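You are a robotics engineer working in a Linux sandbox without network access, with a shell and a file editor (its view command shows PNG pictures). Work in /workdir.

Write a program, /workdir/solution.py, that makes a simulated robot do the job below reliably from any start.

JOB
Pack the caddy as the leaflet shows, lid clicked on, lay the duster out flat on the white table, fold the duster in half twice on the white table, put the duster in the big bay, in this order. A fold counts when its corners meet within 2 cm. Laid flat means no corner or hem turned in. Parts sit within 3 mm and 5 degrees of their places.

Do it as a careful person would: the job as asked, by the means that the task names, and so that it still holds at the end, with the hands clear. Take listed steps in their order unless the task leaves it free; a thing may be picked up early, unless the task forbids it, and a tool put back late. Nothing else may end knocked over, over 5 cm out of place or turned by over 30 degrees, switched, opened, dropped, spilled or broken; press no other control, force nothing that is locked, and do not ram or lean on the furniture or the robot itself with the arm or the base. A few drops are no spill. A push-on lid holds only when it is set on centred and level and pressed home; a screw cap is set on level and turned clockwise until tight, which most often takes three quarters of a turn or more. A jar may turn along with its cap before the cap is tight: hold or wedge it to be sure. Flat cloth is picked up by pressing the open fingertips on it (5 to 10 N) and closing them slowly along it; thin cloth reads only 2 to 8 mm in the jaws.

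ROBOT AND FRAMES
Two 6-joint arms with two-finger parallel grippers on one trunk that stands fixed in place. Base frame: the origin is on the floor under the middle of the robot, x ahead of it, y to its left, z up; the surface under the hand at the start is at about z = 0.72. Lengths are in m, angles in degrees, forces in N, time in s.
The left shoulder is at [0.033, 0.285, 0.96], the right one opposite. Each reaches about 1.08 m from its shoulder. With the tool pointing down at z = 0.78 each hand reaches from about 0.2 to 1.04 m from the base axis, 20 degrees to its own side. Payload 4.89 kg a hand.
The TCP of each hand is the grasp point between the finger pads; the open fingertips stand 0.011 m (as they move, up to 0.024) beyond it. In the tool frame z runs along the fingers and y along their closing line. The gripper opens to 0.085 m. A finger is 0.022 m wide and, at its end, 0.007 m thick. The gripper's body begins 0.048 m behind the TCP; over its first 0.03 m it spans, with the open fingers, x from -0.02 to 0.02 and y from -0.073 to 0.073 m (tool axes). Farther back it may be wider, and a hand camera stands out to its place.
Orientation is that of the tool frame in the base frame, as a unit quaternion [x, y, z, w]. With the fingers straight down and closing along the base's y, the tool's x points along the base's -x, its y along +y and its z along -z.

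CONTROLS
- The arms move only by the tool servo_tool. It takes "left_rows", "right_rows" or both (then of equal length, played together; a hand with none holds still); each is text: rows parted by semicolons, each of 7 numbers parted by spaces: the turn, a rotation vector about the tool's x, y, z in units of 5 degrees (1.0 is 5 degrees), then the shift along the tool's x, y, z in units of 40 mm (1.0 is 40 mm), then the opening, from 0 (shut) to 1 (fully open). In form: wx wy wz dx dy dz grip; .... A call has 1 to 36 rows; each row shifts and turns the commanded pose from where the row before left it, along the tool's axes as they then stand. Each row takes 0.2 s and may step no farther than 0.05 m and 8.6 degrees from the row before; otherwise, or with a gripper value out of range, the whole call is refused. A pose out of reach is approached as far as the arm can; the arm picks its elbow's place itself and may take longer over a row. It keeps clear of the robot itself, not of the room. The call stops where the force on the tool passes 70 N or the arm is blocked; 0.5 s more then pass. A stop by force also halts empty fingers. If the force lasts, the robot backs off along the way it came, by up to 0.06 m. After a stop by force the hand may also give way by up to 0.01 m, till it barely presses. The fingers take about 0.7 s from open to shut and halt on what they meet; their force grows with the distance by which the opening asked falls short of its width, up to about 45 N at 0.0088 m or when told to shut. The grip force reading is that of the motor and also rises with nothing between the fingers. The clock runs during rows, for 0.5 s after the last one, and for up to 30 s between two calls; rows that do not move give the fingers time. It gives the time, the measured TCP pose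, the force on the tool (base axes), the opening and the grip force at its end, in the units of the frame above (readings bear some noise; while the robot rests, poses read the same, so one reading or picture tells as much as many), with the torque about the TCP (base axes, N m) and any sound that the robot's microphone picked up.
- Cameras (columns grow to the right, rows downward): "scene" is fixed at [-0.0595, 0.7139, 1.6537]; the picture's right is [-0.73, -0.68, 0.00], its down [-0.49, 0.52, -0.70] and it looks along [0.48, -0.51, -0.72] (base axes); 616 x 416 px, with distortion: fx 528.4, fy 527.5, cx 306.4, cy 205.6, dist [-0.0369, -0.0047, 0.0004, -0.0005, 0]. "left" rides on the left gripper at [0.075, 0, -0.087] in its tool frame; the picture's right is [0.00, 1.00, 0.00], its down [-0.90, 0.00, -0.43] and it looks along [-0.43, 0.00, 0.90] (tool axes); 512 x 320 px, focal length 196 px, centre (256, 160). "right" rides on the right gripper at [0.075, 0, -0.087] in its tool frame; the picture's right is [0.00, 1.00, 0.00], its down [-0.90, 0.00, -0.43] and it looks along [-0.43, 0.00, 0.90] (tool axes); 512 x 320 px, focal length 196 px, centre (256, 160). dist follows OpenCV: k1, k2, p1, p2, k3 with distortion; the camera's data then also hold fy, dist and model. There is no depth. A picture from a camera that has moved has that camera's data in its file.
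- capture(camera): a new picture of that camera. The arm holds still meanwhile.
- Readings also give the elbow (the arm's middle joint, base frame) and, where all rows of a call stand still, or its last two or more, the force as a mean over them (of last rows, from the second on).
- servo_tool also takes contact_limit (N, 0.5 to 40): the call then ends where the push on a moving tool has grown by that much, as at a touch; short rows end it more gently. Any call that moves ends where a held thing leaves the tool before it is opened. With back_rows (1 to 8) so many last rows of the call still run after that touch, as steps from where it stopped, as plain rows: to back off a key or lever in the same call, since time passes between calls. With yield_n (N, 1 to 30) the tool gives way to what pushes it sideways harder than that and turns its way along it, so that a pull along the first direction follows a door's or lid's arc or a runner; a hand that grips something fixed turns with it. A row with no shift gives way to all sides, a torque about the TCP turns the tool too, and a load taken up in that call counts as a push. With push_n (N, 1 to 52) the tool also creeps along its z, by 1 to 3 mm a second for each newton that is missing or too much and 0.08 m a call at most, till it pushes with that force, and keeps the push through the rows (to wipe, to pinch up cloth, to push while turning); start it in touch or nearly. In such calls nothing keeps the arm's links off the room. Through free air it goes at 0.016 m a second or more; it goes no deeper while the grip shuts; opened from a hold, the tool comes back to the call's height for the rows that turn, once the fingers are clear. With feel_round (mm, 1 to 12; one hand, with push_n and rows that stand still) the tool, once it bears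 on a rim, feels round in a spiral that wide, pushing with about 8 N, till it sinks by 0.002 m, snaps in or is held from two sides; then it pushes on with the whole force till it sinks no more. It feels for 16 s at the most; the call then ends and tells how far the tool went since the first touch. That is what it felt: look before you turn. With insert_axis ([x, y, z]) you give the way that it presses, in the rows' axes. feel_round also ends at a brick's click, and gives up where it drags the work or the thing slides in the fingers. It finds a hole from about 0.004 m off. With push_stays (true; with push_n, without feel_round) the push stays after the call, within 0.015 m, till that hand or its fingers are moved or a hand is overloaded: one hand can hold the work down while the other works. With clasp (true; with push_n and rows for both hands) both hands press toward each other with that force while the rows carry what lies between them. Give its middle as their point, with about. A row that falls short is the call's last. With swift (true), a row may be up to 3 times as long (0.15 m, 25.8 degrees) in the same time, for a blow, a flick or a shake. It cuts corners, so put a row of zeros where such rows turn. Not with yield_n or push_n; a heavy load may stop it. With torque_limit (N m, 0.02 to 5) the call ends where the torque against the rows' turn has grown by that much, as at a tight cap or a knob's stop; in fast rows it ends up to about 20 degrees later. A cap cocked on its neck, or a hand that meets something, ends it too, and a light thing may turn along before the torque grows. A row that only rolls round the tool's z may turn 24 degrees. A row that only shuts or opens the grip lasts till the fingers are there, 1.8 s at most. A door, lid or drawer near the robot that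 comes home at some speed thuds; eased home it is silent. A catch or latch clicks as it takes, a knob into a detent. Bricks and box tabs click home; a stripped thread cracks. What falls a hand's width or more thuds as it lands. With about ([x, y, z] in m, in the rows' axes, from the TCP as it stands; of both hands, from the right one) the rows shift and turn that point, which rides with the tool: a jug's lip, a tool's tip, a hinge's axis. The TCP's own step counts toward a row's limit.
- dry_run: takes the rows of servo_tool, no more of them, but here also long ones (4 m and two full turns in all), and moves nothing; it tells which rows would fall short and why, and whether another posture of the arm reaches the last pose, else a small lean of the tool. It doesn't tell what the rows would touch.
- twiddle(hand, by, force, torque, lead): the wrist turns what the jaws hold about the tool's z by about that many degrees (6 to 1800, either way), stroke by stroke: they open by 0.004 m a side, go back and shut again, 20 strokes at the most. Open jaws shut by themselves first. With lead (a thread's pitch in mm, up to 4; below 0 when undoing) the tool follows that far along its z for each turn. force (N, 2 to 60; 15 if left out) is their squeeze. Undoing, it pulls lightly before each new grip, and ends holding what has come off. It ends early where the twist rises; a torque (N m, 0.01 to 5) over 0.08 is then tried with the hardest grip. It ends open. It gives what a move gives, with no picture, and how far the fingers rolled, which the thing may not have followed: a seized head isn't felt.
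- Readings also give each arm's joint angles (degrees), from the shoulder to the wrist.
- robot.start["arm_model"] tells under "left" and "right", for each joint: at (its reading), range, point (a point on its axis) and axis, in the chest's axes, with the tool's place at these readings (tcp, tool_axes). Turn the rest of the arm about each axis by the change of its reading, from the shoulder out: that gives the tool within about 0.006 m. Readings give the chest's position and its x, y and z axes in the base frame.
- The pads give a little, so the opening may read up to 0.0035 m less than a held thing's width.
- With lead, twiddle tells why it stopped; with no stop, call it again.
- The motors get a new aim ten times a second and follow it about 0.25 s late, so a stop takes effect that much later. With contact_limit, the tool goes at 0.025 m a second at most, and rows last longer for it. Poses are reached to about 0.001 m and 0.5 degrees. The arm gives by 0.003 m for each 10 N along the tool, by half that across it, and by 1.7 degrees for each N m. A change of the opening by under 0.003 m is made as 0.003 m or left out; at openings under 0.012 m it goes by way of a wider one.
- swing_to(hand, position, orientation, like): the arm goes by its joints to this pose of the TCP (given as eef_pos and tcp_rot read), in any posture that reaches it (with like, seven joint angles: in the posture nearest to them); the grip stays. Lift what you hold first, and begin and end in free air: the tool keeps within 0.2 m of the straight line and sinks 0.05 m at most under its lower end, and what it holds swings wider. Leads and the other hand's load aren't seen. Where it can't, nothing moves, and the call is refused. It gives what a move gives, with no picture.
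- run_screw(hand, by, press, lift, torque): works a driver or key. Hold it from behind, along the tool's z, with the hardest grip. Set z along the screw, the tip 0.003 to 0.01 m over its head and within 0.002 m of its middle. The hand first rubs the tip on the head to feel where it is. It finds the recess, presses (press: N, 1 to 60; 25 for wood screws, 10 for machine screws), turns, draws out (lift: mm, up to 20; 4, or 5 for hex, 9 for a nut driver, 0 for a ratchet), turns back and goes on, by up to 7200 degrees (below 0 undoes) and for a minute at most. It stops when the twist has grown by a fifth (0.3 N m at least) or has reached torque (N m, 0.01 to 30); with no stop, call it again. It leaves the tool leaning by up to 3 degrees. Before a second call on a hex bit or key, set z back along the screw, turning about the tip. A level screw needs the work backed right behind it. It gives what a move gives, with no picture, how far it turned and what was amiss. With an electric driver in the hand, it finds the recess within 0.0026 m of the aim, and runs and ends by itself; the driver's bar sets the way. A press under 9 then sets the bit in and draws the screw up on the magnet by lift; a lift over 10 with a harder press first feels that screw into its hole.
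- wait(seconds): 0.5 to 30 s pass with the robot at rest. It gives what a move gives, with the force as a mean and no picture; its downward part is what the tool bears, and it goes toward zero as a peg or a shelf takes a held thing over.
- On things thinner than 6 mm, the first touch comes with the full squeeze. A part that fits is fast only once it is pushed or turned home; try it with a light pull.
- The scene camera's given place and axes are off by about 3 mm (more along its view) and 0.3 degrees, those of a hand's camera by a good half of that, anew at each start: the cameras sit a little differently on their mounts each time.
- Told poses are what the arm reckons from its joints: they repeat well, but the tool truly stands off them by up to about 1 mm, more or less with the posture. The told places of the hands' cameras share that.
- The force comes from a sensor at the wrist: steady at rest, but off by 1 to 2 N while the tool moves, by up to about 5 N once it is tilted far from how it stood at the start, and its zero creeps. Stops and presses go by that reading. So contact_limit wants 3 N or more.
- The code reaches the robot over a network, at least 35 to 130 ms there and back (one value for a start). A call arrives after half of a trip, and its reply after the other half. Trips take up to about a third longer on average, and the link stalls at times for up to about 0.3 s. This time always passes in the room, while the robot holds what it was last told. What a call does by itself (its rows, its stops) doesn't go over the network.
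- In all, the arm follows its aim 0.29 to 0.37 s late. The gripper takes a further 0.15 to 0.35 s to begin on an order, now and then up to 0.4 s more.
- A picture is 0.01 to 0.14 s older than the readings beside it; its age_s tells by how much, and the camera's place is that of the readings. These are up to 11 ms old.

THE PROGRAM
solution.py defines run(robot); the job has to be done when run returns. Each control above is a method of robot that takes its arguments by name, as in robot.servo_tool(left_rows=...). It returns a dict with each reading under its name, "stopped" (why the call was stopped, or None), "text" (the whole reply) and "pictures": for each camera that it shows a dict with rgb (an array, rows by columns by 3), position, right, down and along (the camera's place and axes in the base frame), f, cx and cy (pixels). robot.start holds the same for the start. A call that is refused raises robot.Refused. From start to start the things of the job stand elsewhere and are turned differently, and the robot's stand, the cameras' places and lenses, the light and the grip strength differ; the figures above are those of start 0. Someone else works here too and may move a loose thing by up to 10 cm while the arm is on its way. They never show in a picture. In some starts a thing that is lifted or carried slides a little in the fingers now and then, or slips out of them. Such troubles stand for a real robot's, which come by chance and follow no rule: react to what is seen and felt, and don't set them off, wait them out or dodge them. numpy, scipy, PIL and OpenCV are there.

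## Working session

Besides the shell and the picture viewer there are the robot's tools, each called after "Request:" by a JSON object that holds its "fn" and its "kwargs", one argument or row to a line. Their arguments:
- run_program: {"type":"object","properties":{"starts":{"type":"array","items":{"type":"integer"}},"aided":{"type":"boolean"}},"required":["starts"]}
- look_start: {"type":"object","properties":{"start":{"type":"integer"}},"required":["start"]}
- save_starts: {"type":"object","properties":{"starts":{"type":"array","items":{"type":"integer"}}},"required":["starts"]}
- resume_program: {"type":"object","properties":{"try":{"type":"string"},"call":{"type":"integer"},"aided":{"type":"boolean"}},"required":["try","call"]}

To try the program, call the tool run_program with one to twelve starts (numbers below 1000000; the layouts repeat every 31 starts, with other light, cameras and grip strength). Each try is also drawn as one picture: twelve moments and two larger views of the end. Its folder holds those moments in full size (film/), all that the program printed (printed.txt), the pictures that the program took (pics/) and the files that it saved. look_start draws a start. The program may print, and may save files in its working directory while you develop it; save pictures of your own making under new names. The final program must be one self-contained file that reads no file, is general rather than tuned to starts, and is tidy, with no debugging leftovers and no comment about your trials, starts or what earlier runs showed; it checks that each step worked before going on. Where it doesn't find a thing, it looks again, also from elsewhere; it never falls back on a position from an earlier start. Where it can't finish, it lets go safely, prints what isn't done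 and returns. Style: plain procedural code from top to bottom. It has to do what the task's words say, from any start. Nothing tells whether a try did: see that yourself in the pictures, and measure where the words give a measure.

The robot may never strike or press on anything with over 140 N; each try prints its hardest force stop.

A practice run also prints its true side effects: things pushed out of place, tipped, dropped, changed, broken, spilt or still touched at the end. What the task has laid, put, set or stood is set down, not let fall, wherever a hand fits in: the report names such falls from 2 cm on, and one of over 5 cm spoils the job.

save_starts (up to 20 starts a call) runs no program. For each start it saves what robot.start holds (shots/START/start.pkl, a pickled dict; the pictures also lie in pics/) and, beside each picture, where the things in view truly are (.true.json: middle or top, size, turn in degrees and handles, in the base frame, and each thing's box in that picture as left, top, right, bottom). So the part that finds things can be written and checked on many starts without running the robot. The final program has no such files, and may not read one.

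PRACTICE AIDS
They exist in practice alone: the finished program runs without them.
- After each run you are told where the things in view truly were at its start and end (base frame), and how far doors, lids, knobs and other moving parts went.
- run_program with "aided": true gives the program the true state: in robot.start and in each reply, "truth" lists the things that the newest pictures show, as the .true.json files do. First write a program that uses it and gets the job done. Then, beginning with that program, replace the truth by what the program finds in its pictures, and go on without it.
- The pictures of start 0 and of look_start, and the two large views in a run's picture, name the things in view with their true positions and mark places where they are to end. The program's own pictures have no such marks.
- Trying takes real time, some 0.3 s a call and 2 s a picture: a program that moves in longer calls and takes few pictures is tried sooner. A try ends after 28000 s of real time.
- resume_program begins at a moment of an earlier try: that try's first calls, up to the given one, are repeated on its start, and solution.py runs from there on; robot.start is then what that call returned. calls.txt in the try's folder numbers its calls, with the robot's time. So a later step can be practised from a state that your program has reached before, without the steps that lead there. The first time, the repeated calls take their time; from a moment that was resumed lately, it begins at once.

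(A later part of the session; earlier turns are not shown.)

Request:
{"fn": "run_program", "kwargs": {
  "starts": [61,7,8,12,21,22],
  "aided": true
}}

```text
start 61: the program ran to its end; ended at 586 s after 333 calls; force stops 0; side effects: none; picture: runs/014_start61/film.png
truly, at the start (base frame, m): little wax tin middle [0.621, 0.079, 0.736], turned 86.0 degrees; cork block middle [0.915, -0.041, 0.735], turned -39.0 degrees; dark filler stick middle [0.872, 0.111, 0.755], turned -89.0 degrees; wax brush middle [0.822, 0.109, 0.767], turned -89.0 degrees; red wax lid middle [0.701, 0.083, 0.725], turned -85.0 degrees; duster middle [0.786, -0.153, 0.748], its own corners [[0.822, -0.169, 0.721], [0.791, -0.243, 0.722], [0.84, -0.147, 0.787], [0.809, -0.06, 0.721]], 17% lying open; white table top [0.817, -0.01, 0.72], turned -90.0 degrees; big bay top [0.744, 0.26, 0.725], turned -90.0 degrees; polishing caddy middle [0.708, 0.26, 0.734], turned -90.0 degrees; brush holder middle [0.847, 0.11, 0.73], turned -89.0 degrees
truly, at the end (base frame, m): little wax tin middle [0.594, 0.33, 0.742], turned 26.0 degrees; cork block middle [0.594, 0.056, 0.737], turned 180.0 degrees; dark filler stick middle [0.872, 0.111, 0.755], turned -89.0 degrees; wax brush middle [0.822, 0.109, 0.767], turned -89.0 degrees; red wax lid middle [0.594, 0.33, 0.758], turned 169.0 degrees; duster middle [0.786, -0.153, 0.748], its own corners [[0.822, -0.169, 0.721], [0.791, -0.243, 0.722], [0.839, -0.146, 0.787], [0.813, -0.062, 0.721]], 17% lying open; white table top [0.817, -0.01, 0.72], turned -90.0 degrees; big bay top [0.744, 0.26, 0.725], turned -90.0 degrees; polishing caddy middle [0.708, 0.26, 0.734], turned -90.0 degrees; brush holder middle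 [0.847, 0.11, 0.73], turned -89.0 degrees; corner cap middle [0.588, -0.825, 0.739], turned -90.0 degrees
<run_path>.Trouble: the cork could not be stood up again

start 7: the program ran to its end; ended at 498 s after 290 calls; force stops 0; side effects: none; picture: runs/014_start7/film.png
truly, at the start (base frame, m): little wax tin middle [0.734, 0.097, 0.736], turned 61.0 degrees; cork block middle [0.642, 0.094, 0.735], turned 65.0 degrees; dark filler stick middle [0.901, 0.135, 0.755], turned -94.0 degrees; wax brush middle [0.851, 0.138, 0.767], turned -94.0 degrees; red wax lid middle [0.865, 0.046, 0.725], turned -33.0 degrees; duster middle [0.757, -0.152, 0.744], its own corners [[0.805, -0.179, 0.721], [0.717, -0.244, 0.721], [0.774, -0.134, 0.776], [0.766, -0.041, 0.721]], 19% lying open; white table top [0.867, 0.04, 0.72], turned -90.0 degrees; big bay top [0.794, 0.31, 0.725], turned -90.0 degrees; polishing caddy middle [0.758, 0.31, 0.734], turned -90.0 degrees
truly, at the end (base frame, m): little wax tin middle [0.643, 0.379, 0.742], turned 64.0 degrees; cork block middle [0.642, 0.316, 0.741], turned -90.0 degrees; dark filler stick middle [0.642, 0.267, 0.756], turned 90.0 degrees; wax brush middle [0.643, 0.226, 0.768], turned -140.0 degrees; red wax lid middle [0.643, 0.379, 0.758], turned -110.0 degrees; duster middle [0.757, -0.152, 0.744], its own corners [[0.805, -0.179, 0.721], [0.717, -0.244, 0.721], [0.774, -0.134, 0.776], [0.766, -0.041, 0.721]], 19% lying open; white table top [0.867, 0.04, 0.72], turned -90.0 degrees; big bay top [0.793, 0.31, 0.725], turned -90.0 degrees; polishing caddy middle [0.757, 0.31, 0.734], turned -90.0 degrees; brush holder middle [0.876, 0.136, 0.73], turned -94.0 degrees; caddy leaflet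 middle [1.052, 0.405, 0.853], turned -92.0 degrees; corner cap middle [0.638, -0.775, 0.739], turned -90.0 degrees
packed

start 8: the program ran to its end; ended at 98 s after 47 calls; force stops 0; side effects: none; picture: runs/014_start8/film.png
truly, at the start (base frame, m): little wax tin middle [0.549, 0.104, 0.736], turned 88.0 degrees; cork block middle [0.708, 0.112, 0.735], turned 80.0 degrees; dark filler stick middle [0.766, 0.188, 0.755], turned -89.0 degrees; wax brush middle [0.716, 0.187, 0.767], turned -89.0 degrees; red wax lid middle [0.604, 0.201, 0.725], turned 96.0 degrees; duster middle [0.643, -0.107, 0.746], its own corners [[0.693, -0.136, 0.721], [0.62, -0.224, 0.721], [0.704, -0.142, 0.756], [0.601, 0.011, 0.721]], 21% lying open; white table top [0.767, 0.09, 0.72], turned -90.0 degrees; big bay top [0.694, 0.36, 0.725], turned -90.0 degrees; polishing caddy middle [0.658, 0.36, 0.734], turned -90.0 degrees; brush holder middle [0.741, 0.188, 0.73], turned -89.0 degrees; caddy leaflet middle [0.98, 0.427, 0.853], turned -90.0 degrees
truly, at the end (base frame, m): little wax tin middle [0.54, 0.422, 0.755], turned 89.0 degrees; cork block middle [0.708, 0.112, 0.735], turned 80.0 degrees; dark filler stick middle [0.766, 0.188, 0.755], turned -89.0 degrees; wax brush middle [0.716, 0.187, 0.767], turned -89.0 degrees; red wax lid middle [0.604, 0.201, 0.725], turned 96.0 degrees; duster middle [0.643, -0.107, 0.746], its own corners [[0.693, -0.136, 0.721], [0.62, -0.224, 0.721], [0.704, -0.142, 0.756], [0.601, 0.011, 0.721]], 21% lying open; white table top [0.767, 0.09, 0.72], turned -90.0 degrees; big bay top [0.694, 0.36, 0.725], turned -90.0 degrees; brush holder middle [0.741, 0.188, 0.73], turned -89.0 degrees; polishing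 caddy middle [0.658, 0.36, 0.734], turned -90.0 degrees; corner cap middle [0.538, -0.725, 0.739], turned -90.0 degrees; corner cap middle [0.538, -0.767, 0.739], turned -90.0 degrees; corner cap middle [0.538, -0.809, 0.739], turned -90.0 degrees; upright divider middle [0.703, -0.725, 0.768], turned -90.0 degrees; corner cap middle [0.538, -0.851, 0.739], turned -90.0 degrees
<run_path>.Trouble: the tin got away and is not to be seen

start 12: the program ran to its end; ended at 631 s after 329 calls; force stops 0; side effects: none; picture: runs/014_start12/film.png
truly, at the start (base frame, m): little wax tin middle [0.555, 0.245, 0.736], turned 140.0 degrees; cork block middle [0.581, 0.162, 0.735], turned 16.0 degrees; dark filler stick middle [0.845, 0.235, 0.755], turned -101.0 degrees; wax brush middle [0.796, 0.245, 0.767], turned -101.0 degrees; red wax lid middle [0.64, 0.249, 0.725], turned -9.0 degrees; duster middle [0.75, -0.007, 0.749], its own corners [[0.792, -0.021, 0.721], [0.723, -0.11, 0.721], [0.792, 0.005, 0.771], [0.712, 0.106, 0.721]], 16% lying open; white table top [0.767, 0.14, 0.72], turned -90.0 degrees; big bay top [0.694, 0.41, 0.725], turned -90.0 degrees; polishing caddy middle [0.658, 0.41, 0.734], turned -90.0 degrees
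truly, at the end (base frame, m): little wax tin middle [0.512, 0.473, 0.742], turned 140.0 degrees; cork block middle [0.515, 0.41, 0.747], turned 92.0 degrees; dark filler stick middle [0.845, 0.235, 0.755], turned -101.0 degrees; wax brush middle [0.574, 0.347, 0.735], turned -176.0 degrees; red wax lid middle [0.512, 0.473, 0.759], turned 16.0 degrees; duster middle [0.75, -0.007, 0.749], its own corners [[0.792, -0.021, 0.721], [0.723, -0.11, 0.721], [0.792, 0.005, 0.771], [0.712, 0.106, 0.721]], 16% lying open; white table top [0.767, 0.14, 0.72], turned -90.0 degrees; big bay top [0.665, 0.406, 0.725], turned -89.0 degrees; polishing caddy middle [0.629, 0.406, 0.734], turned -89.0 degrees; brush holder middle [0.821, 0.24, 0.73], turned -101.0 degrees; corner cap middle [0.538, -0.675, 0.739], turned -90.0 degrees; corner cap middle [0.538, -0.717, 0.739], turned -90.0 degrees; corner cap middle [0.538, -0.759, 0.739], turned -90.0 degrees; caddy leaflet middle [0.96, 0.504, 0.853], turned -95.0 degrees; upright divider middle [0.703, -0.675, 0.768], turned -90.0 degrees; corner cap middle [0.538, -0.801, 0.739], turned -90.0 degrees
<run_path>.Trouble: the brush could not be stood up again

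start 21: the program ran to its end; ended at 713 s after 240 calls; force stops 0; side effects: none; picture: runs/014_start21/film.png
truly, at the start (base frame, m): little wax tin middle [0.639, 0.104, 0.736], turned 165.0 degrees; cork block middle [0.875, 0.033, 0.735], turned 48.0 degrees; dark filler stick middle [0.796, 0.127, 0.755], turned -88.0 degrees; wax brush middle [0.746, 0.125, 0.767], turned -88.0 degrees; red wax lid middle [0.554, 0.128, 0.725], turned 132.0 degrees; duster middle [0.757, -0.157, 0.743], its own corners [[0.807, -0.202, 0.721], [0.729, -0.25, 0.721], [0.739, -0.121, 0.778], [0.811, -0.093, 0.723]], 18% lying open; white table top [0.817, 0.04, 0.72], turned -90.0 degrees; big bay top [0.744, 0.31, 0.725], turned -90.0 degrees; polishing caddy middle [0.708, 0.31, 0.734], turned -90.0 degrees; brush holder middle [0.771, 0.126, 0.73], turned -88.0 degrees
truly, at the end (base frame, m): little wax tin middle [0.593, 0.381, 0.742], turned -150.0 degrees; cork block middle [0.875, 0.033, 0.735], turned 48.0 degrees; dark filler stick middle [0.796, 0.127, 0.755], turned -88.0 degrees; wax brush middle [0.746, 0.125, 0.767], turned -88.0 degrees; red wax lid middle [0.589, 0.105, 0.725], turned 139.0 degrees; duster middle [0.757, -0.157, 0.743], its own corners [[0.807, -0.202, 0.721], [0.729, -0.25, 0.721], [0.739, -0.121, 0.778], [0.811, -0.093, 0.723]], 18% lying open; white table top [0.817, 0.04, 0.72], turned -90.0 degrees; big bay top [0.744, 0.31, 0.725], turned -90.0 degrees; brush holder middle [0.771, 0.126, 0.73], turned -88.0 degrees; polishing caddy middle [0.708, 0.31, 0.734], turned -90.0 degrees; corner cap middle [0.588, -0.775, 0.739], turned -90.0 degrees; corner cap middle [0.588, -0.817, 0.739], turned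 -90.0 degrees
<run_path>.Trouble: the lid would not go into its place

start 22: the program ran to its end; ended at 465 s after 264 calls; force stops 0; side effects: none; picture: runs/014_start22/film.png
truly, at the start (base frame, m): little wax tin middle [0.55, 0.096, 0.736], turned -23.0 degrees; cork block middle [0.642, 0.126, 0.735], turned 8.0 degrees; dark filler stick middle [0.798, 0.127, 0.755], turned -116.0 degrees; wax brush middle [0.753, 0.148, 0.767], turned -116.0 degrees; red wax lid middle [0.532, 0.192, 0.725], turned 11.0 degrees; duster middle [0.747, -0.067, 0.746], its own corners [[0.797, -0.071, 0.722], [0.771, -0.167, 0.721], [0.765, -0.033, 0.768], [0.674, 0.001, 0.721]], 20% lying open; white table top [0.767, 0.09, 0.72], turned -90.0 degrees; big bay top [0.694, 0.36, 0.725], turned -90.0 degrees; polishing caddy middle [0.658, 0.36, 0.734], turned -90.0 degrees; caddy leaflet middle [0.964, 0.353, 0.853], turned -89.0 degrees; brush holder middle [0.776, 0.138, 0.73], turned -116.0 degrees
truly, at the end (base frame, m): little wax tin middle [0.544, 0.426, 0.742], turned -66.0 degrees; cork block middle [0.543, 0.363, 0.741], turned 89.0 degrees; dark filler stick middle [0.543, 0.314, 0.756], turned 0.0 degrees; wax brush middle [0.544, 0.274, 0.768], turned -135.0 degrees; red wax lid middle [0.544, 0.426, 0.758], turned 12.0 degrees; duster middle [0.747, -0.067, 0.746], its own corners [[0.797, -0.071, 0.722], [0.771, -0.167, 0.721], [0.765, -0.033, 0.768], [0.674, 0.001, 0.721]], 20% lying open; white table top [0.767, 0.09, 0.72], turned -90.0 degrees; big bay top [0.694, 0.357, 0.725], turned -90.0 degrees; polishing caddy middle [0.658, 0.357, 0.734], turned -90.0 degrees; brush holder middle [0.776, 0.137, 0.73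], turned -116.0 degrees; corner cap middle [0.538, -0.725, 0.739], turned -90.0 degrees; corner cap middle [0.538, -0.767, 0.739], turned -90.0 degrees; caddy leaflet middle [0.964, 0.353, 0.853], turned -89.0 degrees; corner cap middle [0.538, -0.809, 0.739], turned -90.0 degrees; upright divider middle [0.703, -0.725, 0.768], turned -90.0 degrees; corner cap middle [0.538, -0.851, 0.739], turned -90.0 degrees
packed
```

```bash
cd /workdir; for s in 61 8 12 21 7 22; do echo "== $s"; grep -E '^(DROP|LIE|BRING|SITS)|held thing left|heard' runs/014_start$s/log.txt | sed -E 's/^#([0-9]+) .*(held thing left|heard: .*).*/#\1 \2/; s/([0-9]\.[0-9]{3})[0-9]+/\1/g; s/([0-9]{2}\.[0-9])[0-9]+/\1/g' | cut -c1-150; done
```

```text
== 61
DROP tin seat
LIE tin [0.594, 0.330, 0.743] [0.072, -0.019, 0.997] 0.337 [0.594, 0.33, 0.742] 0
DROP lid seat
LIE lid [0.582, 0.307, 0.752] [-0.244, -0.660, 0.710] 0.556 [0.582, 0.307, 0.757] 32
BRING lid 44.7 -0.062 [0.579, 0.298, 0.763, 69.6, 8.542, 23.0] 0.053 [-6.989, -18.8]
LIE lid [0.597, 0.056, 0.725] [0.001, 0.010, 0.999] 0.804 [0.596, 0.056, 0.725] 0
SITS lid [0.000, 0.000, -0.297] 0.969
#83 heard: snap
LIE cork [0.590, 0.055, 0.737] [0.648, -0.761, -0.006] 0.642 [0.59, 0.056, 0.735] 0
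BRING cork 89.6 0.212 [0.584, 0.062, 0.747, 130.4, 31.9, -37.5] 0.05 [-26.1, 30.6]
LIE cork [0.594, 0.054, 0.737] [0.999, 0.042, 0.009] 0.572 [0.593, 0.055, 0.737] 90
BRING cork 89.4 -0.107 [0.603, 0.054, 0.747, 2.443, -49.1, -2.097] 0.050 [40.2, 1.716]
LIE cork [0.591, 0.054, 0.737] [0.999, 0.034, -0.002] 0.632 [0.591, 0.056, 0.736] 179
BRING cork 89.8 1.644 [0.591, 0.054, 0.746, 1.964, 0.0, 0.0] 0.050 [0.0, 0.0]
LIE cork [0.590, 0.055, 0.737] [0.999, -0.022, 0.023] 0.609 [0.59, 0.056, 0.735] 180
BRING cork 88.6 -0.113 [0.599, 0.054, 0.748, -1.267, -48.7, 1.078] 0.05 [39.8, -0.882]
LIE cork [0.594, 0.055, 0.737] [0.998, 0.049, 0.015] 0.596 [0.593, 0.057, 0.737] 90
BRING cork 89.1 -0.107 [0.603, 0.055, 0.747, 2.823, -48.9, -2.415] 0.050 [40.0, 1.976]
LIE cork [0.591, 0.054, 0.735] [-0.038, -0.003, 0.999] 0.621 [0.59, 0.055, 0.735] 0
DROP cork seat
LIE cork [0.581, 0.25, 0.754] [0.074, 0.181, 0.980] 0.421 [0.58, 0.251, 0.753] 0
BRING cork 11.3 -0.353 [0.581, 0.25, 0.765, 2.753, 0.0, 0.0] 0.039 [0.0, 0.0]
LIE cork [0.589, 0.054, 0.737] [-0.022, 0.999, -0.008] 0.635 [0.589, 0.056, 0.735] 0
BRING cork 89.5 0.108 [0.589, 0.045, 0.747, -88.7, -1.091, 49.2] 0.050 [0.893, -40.2]
LIE cork [0.593, 0.055, 0.738] [0.997, 0.034, 0.056] 0.583 [0.593, 0.056, 0.737] 90
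BRING cork 86.7 -0.116 [0.602, 0.055, 0.748, 1.988, -47.7, -1.656] 0.050 [39.0, 1.354]
LIE cork [0.592, 0.054, 0.737] [0.999, 0.018, 0.019] 0.615 [0.592, 0.056, 0.735] 180
BRING cork 88.8 -0.113 [0.601, 0.054, 0.748, 1.040, -48.8, -0.887] 0.050 [39.9, 0.726]
LIE cork [0.594, 0.055, 0.737] [-0.999, -0.019, -0.010] 0.592 [0.593, 0.056, 0.737] 90
BRING cork 89.4 -0.111 [0.603, 0.055, 0.747, 1.141, -49.1, -0.979] 0.05 [40.2, 0.801]
LIE cork [0.591, 0.053, 0.737] [0.999, 0.021, 0.001] 0.645 [0.591, 0.055, 0.735] 0
BRING cork 89.9 -0.109 [0.6, 0.053, 0.747, 1.231, -49.4, -1.062] 0.05 [40.4, 0.869]
== 8
DROP tin seat
LIE tin [0.544, 0.432, 0.746] [0.884, 0.465, 0.027] -0.132 [0.54, 0.422, 0.755] 73
LIE tin [0.891, 0.217, 0.750] [0.709, 0.451, 0.540] -0.128 [0.54, 0.422, 0.755] 73
LIE tin [0.548, 0.437, 0.746] [0.998, 0.049, 0.004] -0.143 [0.54, 0.422, 0.755] 73
LIE tin [0.648, -0.191, 0.753] [-0.053, 0.144, -0.988] 0.183 [0.54, 0.422, 0.755] 73
== 12
DROP tin seat
LIE tin [0.541, 0.480, 0.741] [0.040, -0.036, 0.998] 0.415 [0.543, 0.479, 0.742] 0
DROP lid seat
LIE lid [0.542, 0.442, 0.747] [0.036, 0.985, -0.166] -0.008 [0.542, 0.436, 0.748] 41
LIE lid [0.541, 0.440, 0.737] [-0.082, 0.216, 0.972] 0.665 [0.542, 0.436, 0.748] 41
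LIE lid [0.542, 0.442, 0.747] [-0.068, 0.982, -0.173] 0.154 [0.542, 0.436, 0.748] 41
BRING lid 99.9 2.858 [0.541, 0.460, 0.766, -85.9, 3.459, -49.3] 0.053 [-2.830, 40.4]
LIE lid [0.541, 0.430, 0.744] [0.271, -0.752, 0.599] 0.317 [0.542, 0.43, 0.745] 32
BRING lid 53.1 4.444 [0.545, 0.420, 0.765, -70.1, -9.915, 27.4] 0.053 [8.112, -22.4]
LIE lid [0.515, 0.421, 0.744] [-0.109, 0.764, -0.635] 0.368 [0.516, 0.421, 0.745] 31
BRING lid 129.4 2.144 [0.515, 0.421, 0.762, -81.8, 0.0, 0.0] 0.053 [0.0, 0.0]
LIE lid [0.677, 0.205, 0.725] [-0.005, 0.013, -0.999] 0.759 [0.678, 0.205, 0.725] 0
BRING lid 179.1 -0.062 [0.694, 0.198, 0.743, -20.0, -46.5, 16.9] 0.053 [38.0, -13.8]
#114 held thing left
LIE lid [0.676, 0.206, 0.725] [-0.005, 0.003, 1.0] 0.756 [0.677, 0.206, 0.725] 0
#139 heard: snap
SITS lid [-0.000, -0.001, -0.197] 0.969
DROP cork seat
LIE cork [0.510, 0.409, 0.749] [0.280, 0.085, 0.956] 0.688 [0.511, 0.41, 0.747] 17
BRING cork 17.0 0.161 [0.510, 0.409, 0.767, -88.4, 0.0, 0.0] 0.057 [0.0, 0.0]
LIE cork [0.616, 0.199, 0.737] [-0.999, 0.029, -0.006] 0.713 [0.617, 0.2, 0.735] 0
BRING cork 89.6 -0.109 [0.625, 0.199, 0.747, -1.701, -49.2, 1.463] 0.05 [40.3, -1.197]
LIE cork [0.618, 0.200, 0.738] [0.999, 0.006, 0.027] 0.655 [0.619, 0.201, 0.737] 90
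BRING cork 88.4 -0.115 [0.626, 0.200, 0.748, 0.385, -48.6, -0.327] 0.050 [39.7, 0.267]
LIE cork [0.57, 0.099, 0.735] [-0.001, -0.009, 1.0] 0.739 [0.57, 0.099, 0.735] 179
SITS cork [1924.0, 1601.0, 1290.0, 1073.0, 925.0, 1335.0, 990.0, 1103.0, 1275.0]
DROP brush way
LIE brush [0.573, 0.350, 0.735] [0.000, 0.998, -0.054] 0.214 [0.574, 0.347, 0.735] 89
BRING brush 93.1 8.112 [0.573, 0.360, 0.750, 89.9, -0.039, -49.5] 0.017 [0.032, 40.5]
LIE brush [0.574, 0.351, 0.735] [0.000, 0.996, -0.08] 0.151 [0.574, 0.347, 0.735] 89
BRING brush 94.5 8.112 [0.574, 0.361, 0.748, 89.9, -0.019, -49.5] 0.017 [0.016, 40.5]
LIE brush [0.573, 0.350, 0.735] [-0.010, 0.999, -0.012] 0.155 [0.574, 0.347, 0.735] 89
BRING brush 90.7 8.114 [0.573, 0.360, 0.751, 90.6, 0.524, -49.4] 0.017 [-0.428, 40.4]
LIE brush [0.573, 0.350, 0.734] [-0.009, 0.995, -0.094] 0.144 [0.574, 0.347, 0.735] 89
BRING brush 95.4 8.413 [0.573, 0.360, 0.757, 90.5, 0.494, -49.4] 0.017 [-0.404, 40.4]
LIE brush [0.573, 0.350, 0.736] [-0.002, 0.999, -0.032] 0.194 [0.574, 0.347, 0.735] 89
BRING brush 91.8 8.112 [0.573, 0.360, 0.751, 90.1, 0.132, -49.4] 0.017 [-0.108, 40.4]
LIE brush [0.573, 0.351, 0.734] [-0.002, 0.999, -0.042] 0.158 [0.574, 0.347, 0.735] 89
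BRING brush 92.4 8.112 [0.573, 0.361, 0.749, 90.1, 0.136, -49.4] 0.017 [-0.111, 40.4]
== 21
DROP tin seat
LIE tin [0.575, 0.363, 0.753] [0.096, -0.039, 0.994] 0.311 [0.578, 0.362, 0.754] 0
BRING tin 5.982 -0.36 [0.575, 0.363, 0.762, 0.0, 0.0, 0.0] 0.053 [0.0, 0.0]
LIE tin [0.588, 0.006, 0.737] [0.024, 0.012, 0.999] 0.537 [0.59, 0.006, 0.736] 0
SITS tin [-0.000, -0.0, 18.4] 1.0
DROP lid seat
LIE lid [0.579, 0.464, 0.728] [0.026, 0.102, 0.994] 0.532 [0.58, 0.465, 0.725] 180
LIE lid [0.586, 0.105, 0.727] [0.054, -0.026, 0.998] 0.604 [0.588, 0.105, 0.725] 180
LIE lid [0.588, 0.106, 0.727] [0.046, 0.034, 0.998] 0.623 [0.589, 0.105, 0.725] 180
LIE lid [0.587, 0.111, 0.726] [0.028, 0.004, 0.999] 0.618 [0.588, 0.111, 0.725] 180
LIE lid [0.588, 0.105, 0.726] [0.019, -0.024, 0.999] 0.602 [0.589, 0.105, 0.725] 180
LIE lid [0.587, 0.106, 0.726] [0.037, 0.023, 0.999] 0.662 [0.589, 0.105, 0.725] 180
== 7
DROP tin seat
LIE tin [0.643, 0.388, 0.749] [0.003, -0.288, 0.957] 0.230 [0.643, 0.388, 0.749] 18
BRING tin 16.7 -0.36 [0.643, 0.388, 0.756, 0.0, 0.0, 0.0] 0.059 [0.0, 0.0]
LIE tin [0.636, -0.021, 0.737] [-0.009, 0.009, 0.999] 0.606 [0.636, -0.021, 0.736] 0
SITS tin [-0.000, -0.000, 16.6] 1.0
DROP lid seat
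LIE lid [0.652, 0.391, 0.761] [0.280, 0.467, 0.838] 0.321 [0.652, 0.389, 0.762] 20
BRING lid 33.0 -0.26 [0.652, 0.391, 0.77, 40.0, 0.0, 0.0] 0.054 [0.0, 0.0]
LIE lid [0.758, 0.055, 0.726] [0.025, 0.006, 0.999] 0.797 [0.759, 0.055, 0.725] 0
#111 heard: snap stopped in row 2 (left hand): it sank and bears again, or is held from two sides; the commanded pose is now the measured one
SITS lid [0.000, -0.000, 0.832] 0.984
DROP cork seat
LIE cork [0.641, 0.324, 0.756] [-0.062, -0.950, -0.303] 0.515 [0.643, 0.317, 0.746] 24
BRING cork 72.3 0.354 [0.641, 0.332, 0.777, 86.2, -2.606, -39.7] 0.053 [2.132, 32.4]
LIE cork [0.658, 0.106, 0.735] [-0.049, -0.0, 0.998] 0.708 [0.659, 0.105, 0.735] 0
SITS cork [2097.0, 1599.0, 1279.0, 1321.0, 1439.0, 1867.0, 1431.0, 1324.0, 1326.0]
DROP brush seat
LIE brush [0.655, 0.225, 0.780] [0.010, 0.019, 0.999] 0.519 [0.656, 0.224, 0.78] 0
BRING brush 1.237 -0.36 [0.655, 0.225, 0.792, 0.0, 0.0, 0.0] 0.018 [0.0, 0.0]
LIE brush [0.638, 0.106, 0.762] [-0.038, -0.024, 0.999] 0.189 [0.638, 0.105, 0.762] 0
SITS brush [0.000, -0.000, 0.003] 0.5
LIE brush [0.643, 0.228, 0.769] [-0.012, 0.026, 0.999] 0.464 [0.643, 0.226, 0.768] 0
DROP stick seat
LIE stick [0.653, 0.262, 0.764] [0.028, -0.011, 0.999] 0.726 [0.654, 0.261, 0.768] 0
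BRING stick 1.752 -0.259 [0.660, 0.263, 0.779, 10.2, -14.7, -2.658] 0.015 [-14.7, -2.658]
LIE stick [0.636, 0.106, 0.750] [0.009, 0.014, -0.999] 0.499 [0.637, 0.105, 0.75] 0
SITS stick [-0.000, -0.001, 0.22] 0.785
== 22
DROP tin seat
LIE tin [0.550, 0.461, 0.754] [0.025, -0.002, 0.999] 0.409 [0.551, 0.463, 0.754] 0
BRING tin 1.460 -0.36 [0.550, 0.461, 0.763, 0.0, 0.0, 0.0] 0.051 [0.0, 0.0]
LIE tin [0.541, 0.052, 0.736] [-0.012, 0.005, 0.999] 0.598 [0.54, 0.054, 0.736] 0
SITS tin [-0.000, -0.000, 14.9] 1.0
DROP lid seat
LIE lid [0.560, 0.411, 0.759] [0.461, -0.359, 0.810] 0.630 [0.558, 0.413, 0.761] 17
BRING lid 35.8 -0.166 [0.566, 0.406, 0.770, -37.9, -15.5, 12.1] 0.053 [12.7, -9.903]
LIE lid [0.538, 0.054, 0.725] [-0.005, 0.000, 1.0] 0.772 [0.538, 0.056, 0.725] 0
SITS lid [0.000, -0.000, -0.298] 1.0
#117 heard: snap
DROP cork seat
LIE cork [0.535, 0.369, 0.754] [-0.265, -0.155, -0.951] 0.732 [0.535, 0.37, 0.753] 22
BRING cork 17.9 0.145 [0.535, 0.369, 0.771, 82.3, 0.0, 0.0] 0.057 [0.0, 0.0]
LIE cork [0.538, 0.054, 0.735] [-0.027, -0.016, 0.999] 0.757 [0.538, 0.056, 0.735] 0
SITS cork [2159.0, 1673.0, 1241.0, 1111.0, 1249.0, 1853.0, 1362.0, 1297.0, 1384.0]
DROP brush way
LIE brush [0.705, 0.177, 0.762] [-0.031, -0.028, 0.999] 0.352 [0.703, 0.178, 0.762] 0
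SITS brush [0.000, 0.000, 0.011] 0.666
DROP stick seat
LIE stick [0.549, 0.308, 0.743] [-0.997, 0.062, 0.022] 0.585 [0.548, 0.309, 0.745] 90
BRING stick 88.7 4.579 [0.539, 0.308, 0.761, -3.579, 48.7, -3.046] 0.014 [-39.8, 2.492]
LIE stick [0.569, 0.099, 0.750] [0.011, -0.005, -0.999] 0.554 [0.569, 0.101, 0.75] 180
SITS stick [-0.000, 0.000, -0.799] 0.857
```

```bash
cd /workdir; wc -l src/*.py dev/*.py; cat src/a_motion.py
```

```text
   258 src/a_motion.py
   109 src/b_pictures.py
   357 src/c_things.py
   507 src/d_packing.py
    92 src/e_duster_look.py
   306 src/f_duster.py
    10 dev/build.py
     5 dev/ed.py
    17 dev/env.py
    28 dev/geo.py
    18 dev/heaps.py
    10 dev/lay.py
    80 dev/lib0.py
    17 dev/mont.py
    11 dev/pk.py
    19 dev/t.py
    19 dev/tab.py
    18 dev/vc.py
    50 dev/wrap.py
    93 dev/x1.py
   111 dev/x2.py
    90 dev/x3.py
    19 dev/x4.py
    50 dev/x5.py
     5 dev/x6.py
    22 dev/x7.py
  2321 total
"""Pack the polishing caddy, then lay out the duster, fold it twice and put it in the big bay."""
import math

import cv2
import numpy as np
from scipy import ndimage
from scipy.optimize import least_squares
from scipy.spatial.transform import Rotation

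HANDS = ("left", "right")
SIDE = {"left": 1.0, "right": -1.0}
TABLE_Z = 0.72
FULL_OPEN = 0.085
CAMERA_ON_TOOL = np.array([0.075, 0.0, -0.087])

# What the program knows: the newest readings, what each hand was last told, and what it has seen.
now = {}


class Trouble(Exception):
    """A step that could not be done."""


# ---------------------------------------------------------------- geometry
# A pose is [x, y, z, yaw, lean x, lean y]: the TCP, the turn about the fingers' axis (0: closing
# along the base's y), and the degrees by which the fingers point ahead and to the left of down.

def unit(v):
    v = np.asarray(v, float)
    return v / max(np.linalg.norm(v), 1e-12)


def length(v):
    return float(np.linalg.norm(v))


def heading(v):
    return math.degrees(math.atan2(v[1], v[0]))


def toward(degrees):
    return np.array([math.cos(math.radians(degrees)), math.sin(math.radians(degrees))])


def leftward(v):
    return np.array([-v[1], v[0]])


def wrap(angle, period=360.0):
    return (angle + period / 2) % period - period / 2


def turn(vector_in_degrees):
    return Rotation.from_rotvec(vector_in_degrees, degrees=True).as_matrix()


def pose(xy, z, yaw=0.0, lean=(0.0, 0.0)):
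    return np.array([xy[0], xy[1], z, yaw, lean[0], lean[1]], float)


def raised(p, by):
    return p + [0, 0, by, 0, 0, 0]


def at_height(p, z):
    return raised(p, z - p[2])


def shifted(p, by):
    return p + [by[0], by[1], 0, 0, 0, 0]


def spun(v, degrees):
    v, (c, s) = np.asarray(v, float), toward(degrees)
    return np.stack([c * v[..., 0] - s * v[..., 1], s * v[..., 0] + c * v[..., 1]], -1)


def axes(p):
    return turn([p[5], -p[4], 0]) @ turn([0, 0, p[3]]) @ np.diag([-1.0, 1.0, -1.0])


def pose_from_axes(position, frame, near_yaw):
    z = frame[:, 2]
    lean = unit(z[:2]) * math.degrees(math.atan2(length(z[:2]), -z[2]))
    upright = turn([lean[1], -lean[0], 0]).T @ frame
    return pose(position, position[2], near_yaw + wrap(heading(-upright[:, 0]) - near_yaw), lean)


def tip_length(width):
    """How far the fingertips stand beyond the TCP at an opening; they swing on an arc."""
    return math.sqrt(0.057 ** 2 - (width / 2 - 0.006) ** 2) - 0.0327


def tips_pose(xy, z, yaw, lean, gap):
    """The pose that puts the lowest edge of the fingertips at height z over xy."""
    p = pose(xy, z, yaw, lean)
    frame = axes(p)
    p[:3] -= frame[:, 2] * tip_length(gap)
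    return raised(p, 0.011 * abs(frame[2, 0]) + (gap / 2 + 0.007) * abs(frame[2, 1]))


def arm_stretch(hand, p):
    """For a pose: how far the wrist is from the shoulder, and the angle of the last joint."""
    frame = axes(p)
    wrist = p[:3] - 0.242 * frame[:, 2] - now["shoulder"][hand]
    offset = math.degrees(math.asin(min(1.0, 0.134 / length(wrist[:2]))))
    ahead = toward(heading(wrist) + SIDE[hand] * offset)
    across = np.append(leftward(ahead), 0.0)
    link = unit(np.cross(frame[:, 2], across))
    inner = wrist - 0.1 * link
    roll = math.degrees(math.atan2(-link @ frame[:, 1], -link @ frame[:, 0]))
    rough = p[3] - heading(ahead)
    return math.hypot(inner[:2] @ ahead, inner[2]), rough + wrap(roll - rough)


def reachable(hand, p):
    stretch, roll = arm_stretch(hand, p)
    return 0.165 < stretch < 0.805 and abs(roll) < 168


def outward(hand, p):
    return unit(p[:2] - now["shoulder"][hand][:2])


def leaned_to_reach(hand, p):
    """The pose, with the fingers pointing away from the shoulder or toward it as far as is needed to reach it."""
    way = outward(hand, p) * (1 if arm_stretch(hand, p)[0] > 0.5 else -1)
    for extra in range(0, 46, 3):
        leaned = np.concatenate([p[:4], p[4:] + extra * way])
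        if 0.16 < arm_stretch(hand, leaned)[0] < 0.8:
            break
    return leaned


def level_poses(hand, xy, z, yaw, gap, lean=(0.0, 0.0), most=30):
    """The poses in reach that have both fingertips level over xy, the most upright first."""
    for extra in sorted(range(-most, most + 1, 5), key=abs):
        p = tips_pose(xy, z, yaw, np.array(lean) + toward(yaw) * extra, gap)
        if reachable(hand, p):
            yield p


def level_pose(hand, xy, z, yaw, gap, lean=(0.0, 0.0)):
    return next(level_poses(hand, xy, z, yaw, gap, lean), None)


def rest_pose(hand):
    return pose([0.45, 0.45 if hand == "left" else -0.57], 1.08)


# ---------------------------------------------------------------- moving

def note(reply):
    now.update({key: value for key, value in reply.items() if key != "pictures"})
    now["clicks"] += sum(sound in line for line in reply.get("text", "").splitlines() if line.startswith("heard")
                         for sound in ("snap", "click"))
    return reply


def where(hand):
    frame = Rotation.from_quat(now[hand + "_tcp_rot"]).as_matrix()
    return pose_from_axes(np.array(now[hand + "_eef_pos"]), frame, now["yaw"][hand])


def tips(hand):
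    p = where(hand)
    return p[:3] + axes(p)[:, 2] * tip_length(width(hand))


def width(hand):
    return now[hand + "_grip_width"]


def force(hand):
    return np.array(now[hand + "_force"])


def row_text(a, b, opening):
    frame = axes(a)
    spin = Rotation.from_matrix(frame.T @ axes(b)).as_rotvec(degrees=True) / 5
    shift = frame.T @ (b[:3] - a[:3]) / 0.04
    return " ".join("%.5f" % v for v in (*spin, *shift, min(1.0, max(0.0, opening / FULL_OPEN))))


def play(robot, paths, **options):
    """Play, for each hand, a list of (pose, opening), one a row. Gives why it stopped, or None."""
    count = len(next(iter(paths.values())))
    last = {hand: where(hand) for hand in paths}
    for first in range(0, count, 36):
        rows = {}
        for hand, path in paths.items():
            texts = []
            for p, opening in path[first:first + 36]:
                texts.append(row_text(last[hand], p, opening))
                last[hand], now["opening"][hand] = p, opening
            rows[hand + "_rows"] = ";".join(texts)
        reply = note(robot.servo_tool(**rows, **options))
        for hand in paths:
            now["yaw"][hand] = (now["yaw"][hand] + last[hand][3]) / 2
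            now["yaw"][hand] = where(hand)[3]
        if reply["stopped"]:
            return reply["stopped"]
    return None


def move(robot, routes, speed=0.22, rest=0, opening=None, **options):
    """Move the hands together through their lists of poses, with a soft start and end."""
    routes = {hand: np.vstack([where(hand), route]) for hand, route in routes.items()}
    cost = np.zeros(len(next(iter(routes.values()))) - 1)
    for route in routes.values():
        legs = np.diff(route, axis=0)
        turning = np.abs(legs[:, 3]) + np.linalg.norm(legs[:, 4:], axis=1)
        cost = np.maximum(cost, np.maximum(np.linalg.norm(legs[:, :3], axis=1) / (0.2 * speed), turning / 8.3))
    marks = np.concatenate([[0.0], np.cumsum(cost + 1e-6)])
    strides = np.ones(max(1, math.ceil(marks[-1])))
    if marks[-1] > 2:
        strides = np.concatenate([[0.5], strides[1:], [0.5]])
    times = np.cumsum(np.concatenate([strides, np.zeros(rest)])) / strides.sum() * marks[-1]
    paths = {}
    for hand, route in routes.items():
        gap = now["opening"][hand] if opening is None else opening
        paths[hand] = [(p, gap) for p in np.stack([np.interp(times, marks, c) for c in route.T], 1)]
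    return play(robot, paths, **options)


def miss(hand, p):
    """How far the hand is from a pose, with 1 degree counted as 1 mm."""
    error = where(hand) - p
    return max(length(error[:3]), length(error[3:]) / 1000)


def go(robot, routes, **options):
    """Move through free air and make sure that the hands got there."""
    stopped = move(robot, routes, **options)
    ends = {hand: np.atleast_2d(route)[-1] for hand, route in routes.items()}
    if not stopped and any(miss(hand, end) > 0.006 for hand, end in ends.items()):
        stopped = move(robot, ends, **{**options, "rest": 1})
    if stopped or any(miss(hand, end) > 0.008 for hand, end in ends.items()):
        raise Trouble("the arm did not get where it was sent" + (" (%s)" % stopped if stopped else ""))


def set_jaws(robot, hands, opening, rows=1, **options):
    paths = {}
    for hand in hands:
        gaps = np.linspace(min(width(hand), FULL_OPEN), opening, rows + 1)[1:]
        paths[hand] = [(where(hand), gap) for gap in gaps]
    return play(robot, paths, **options)


def begin(robot):
    now.clear()
    now.update({"clicks": 0, "places": {}, "feet": {}, "in holder": {"brush", "stick"}, "packed": [], "jaws off": 0.0})
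    note(robot.start)
    now["mount"] = {hand: np.zeros(6) for hand in HANDS}
    now["yaw"] = {hand: 0.0 for hand in HANDS}
    now["opening"] = {hand: FULL_OPEN for hand in HANDS}
    chest = np.array(robot.start["chest position"])
    now["shoulder"] = {hand: chest + [0.06, 0.42 * SIDE[hand], 0.0] for hand in HANDS}
```

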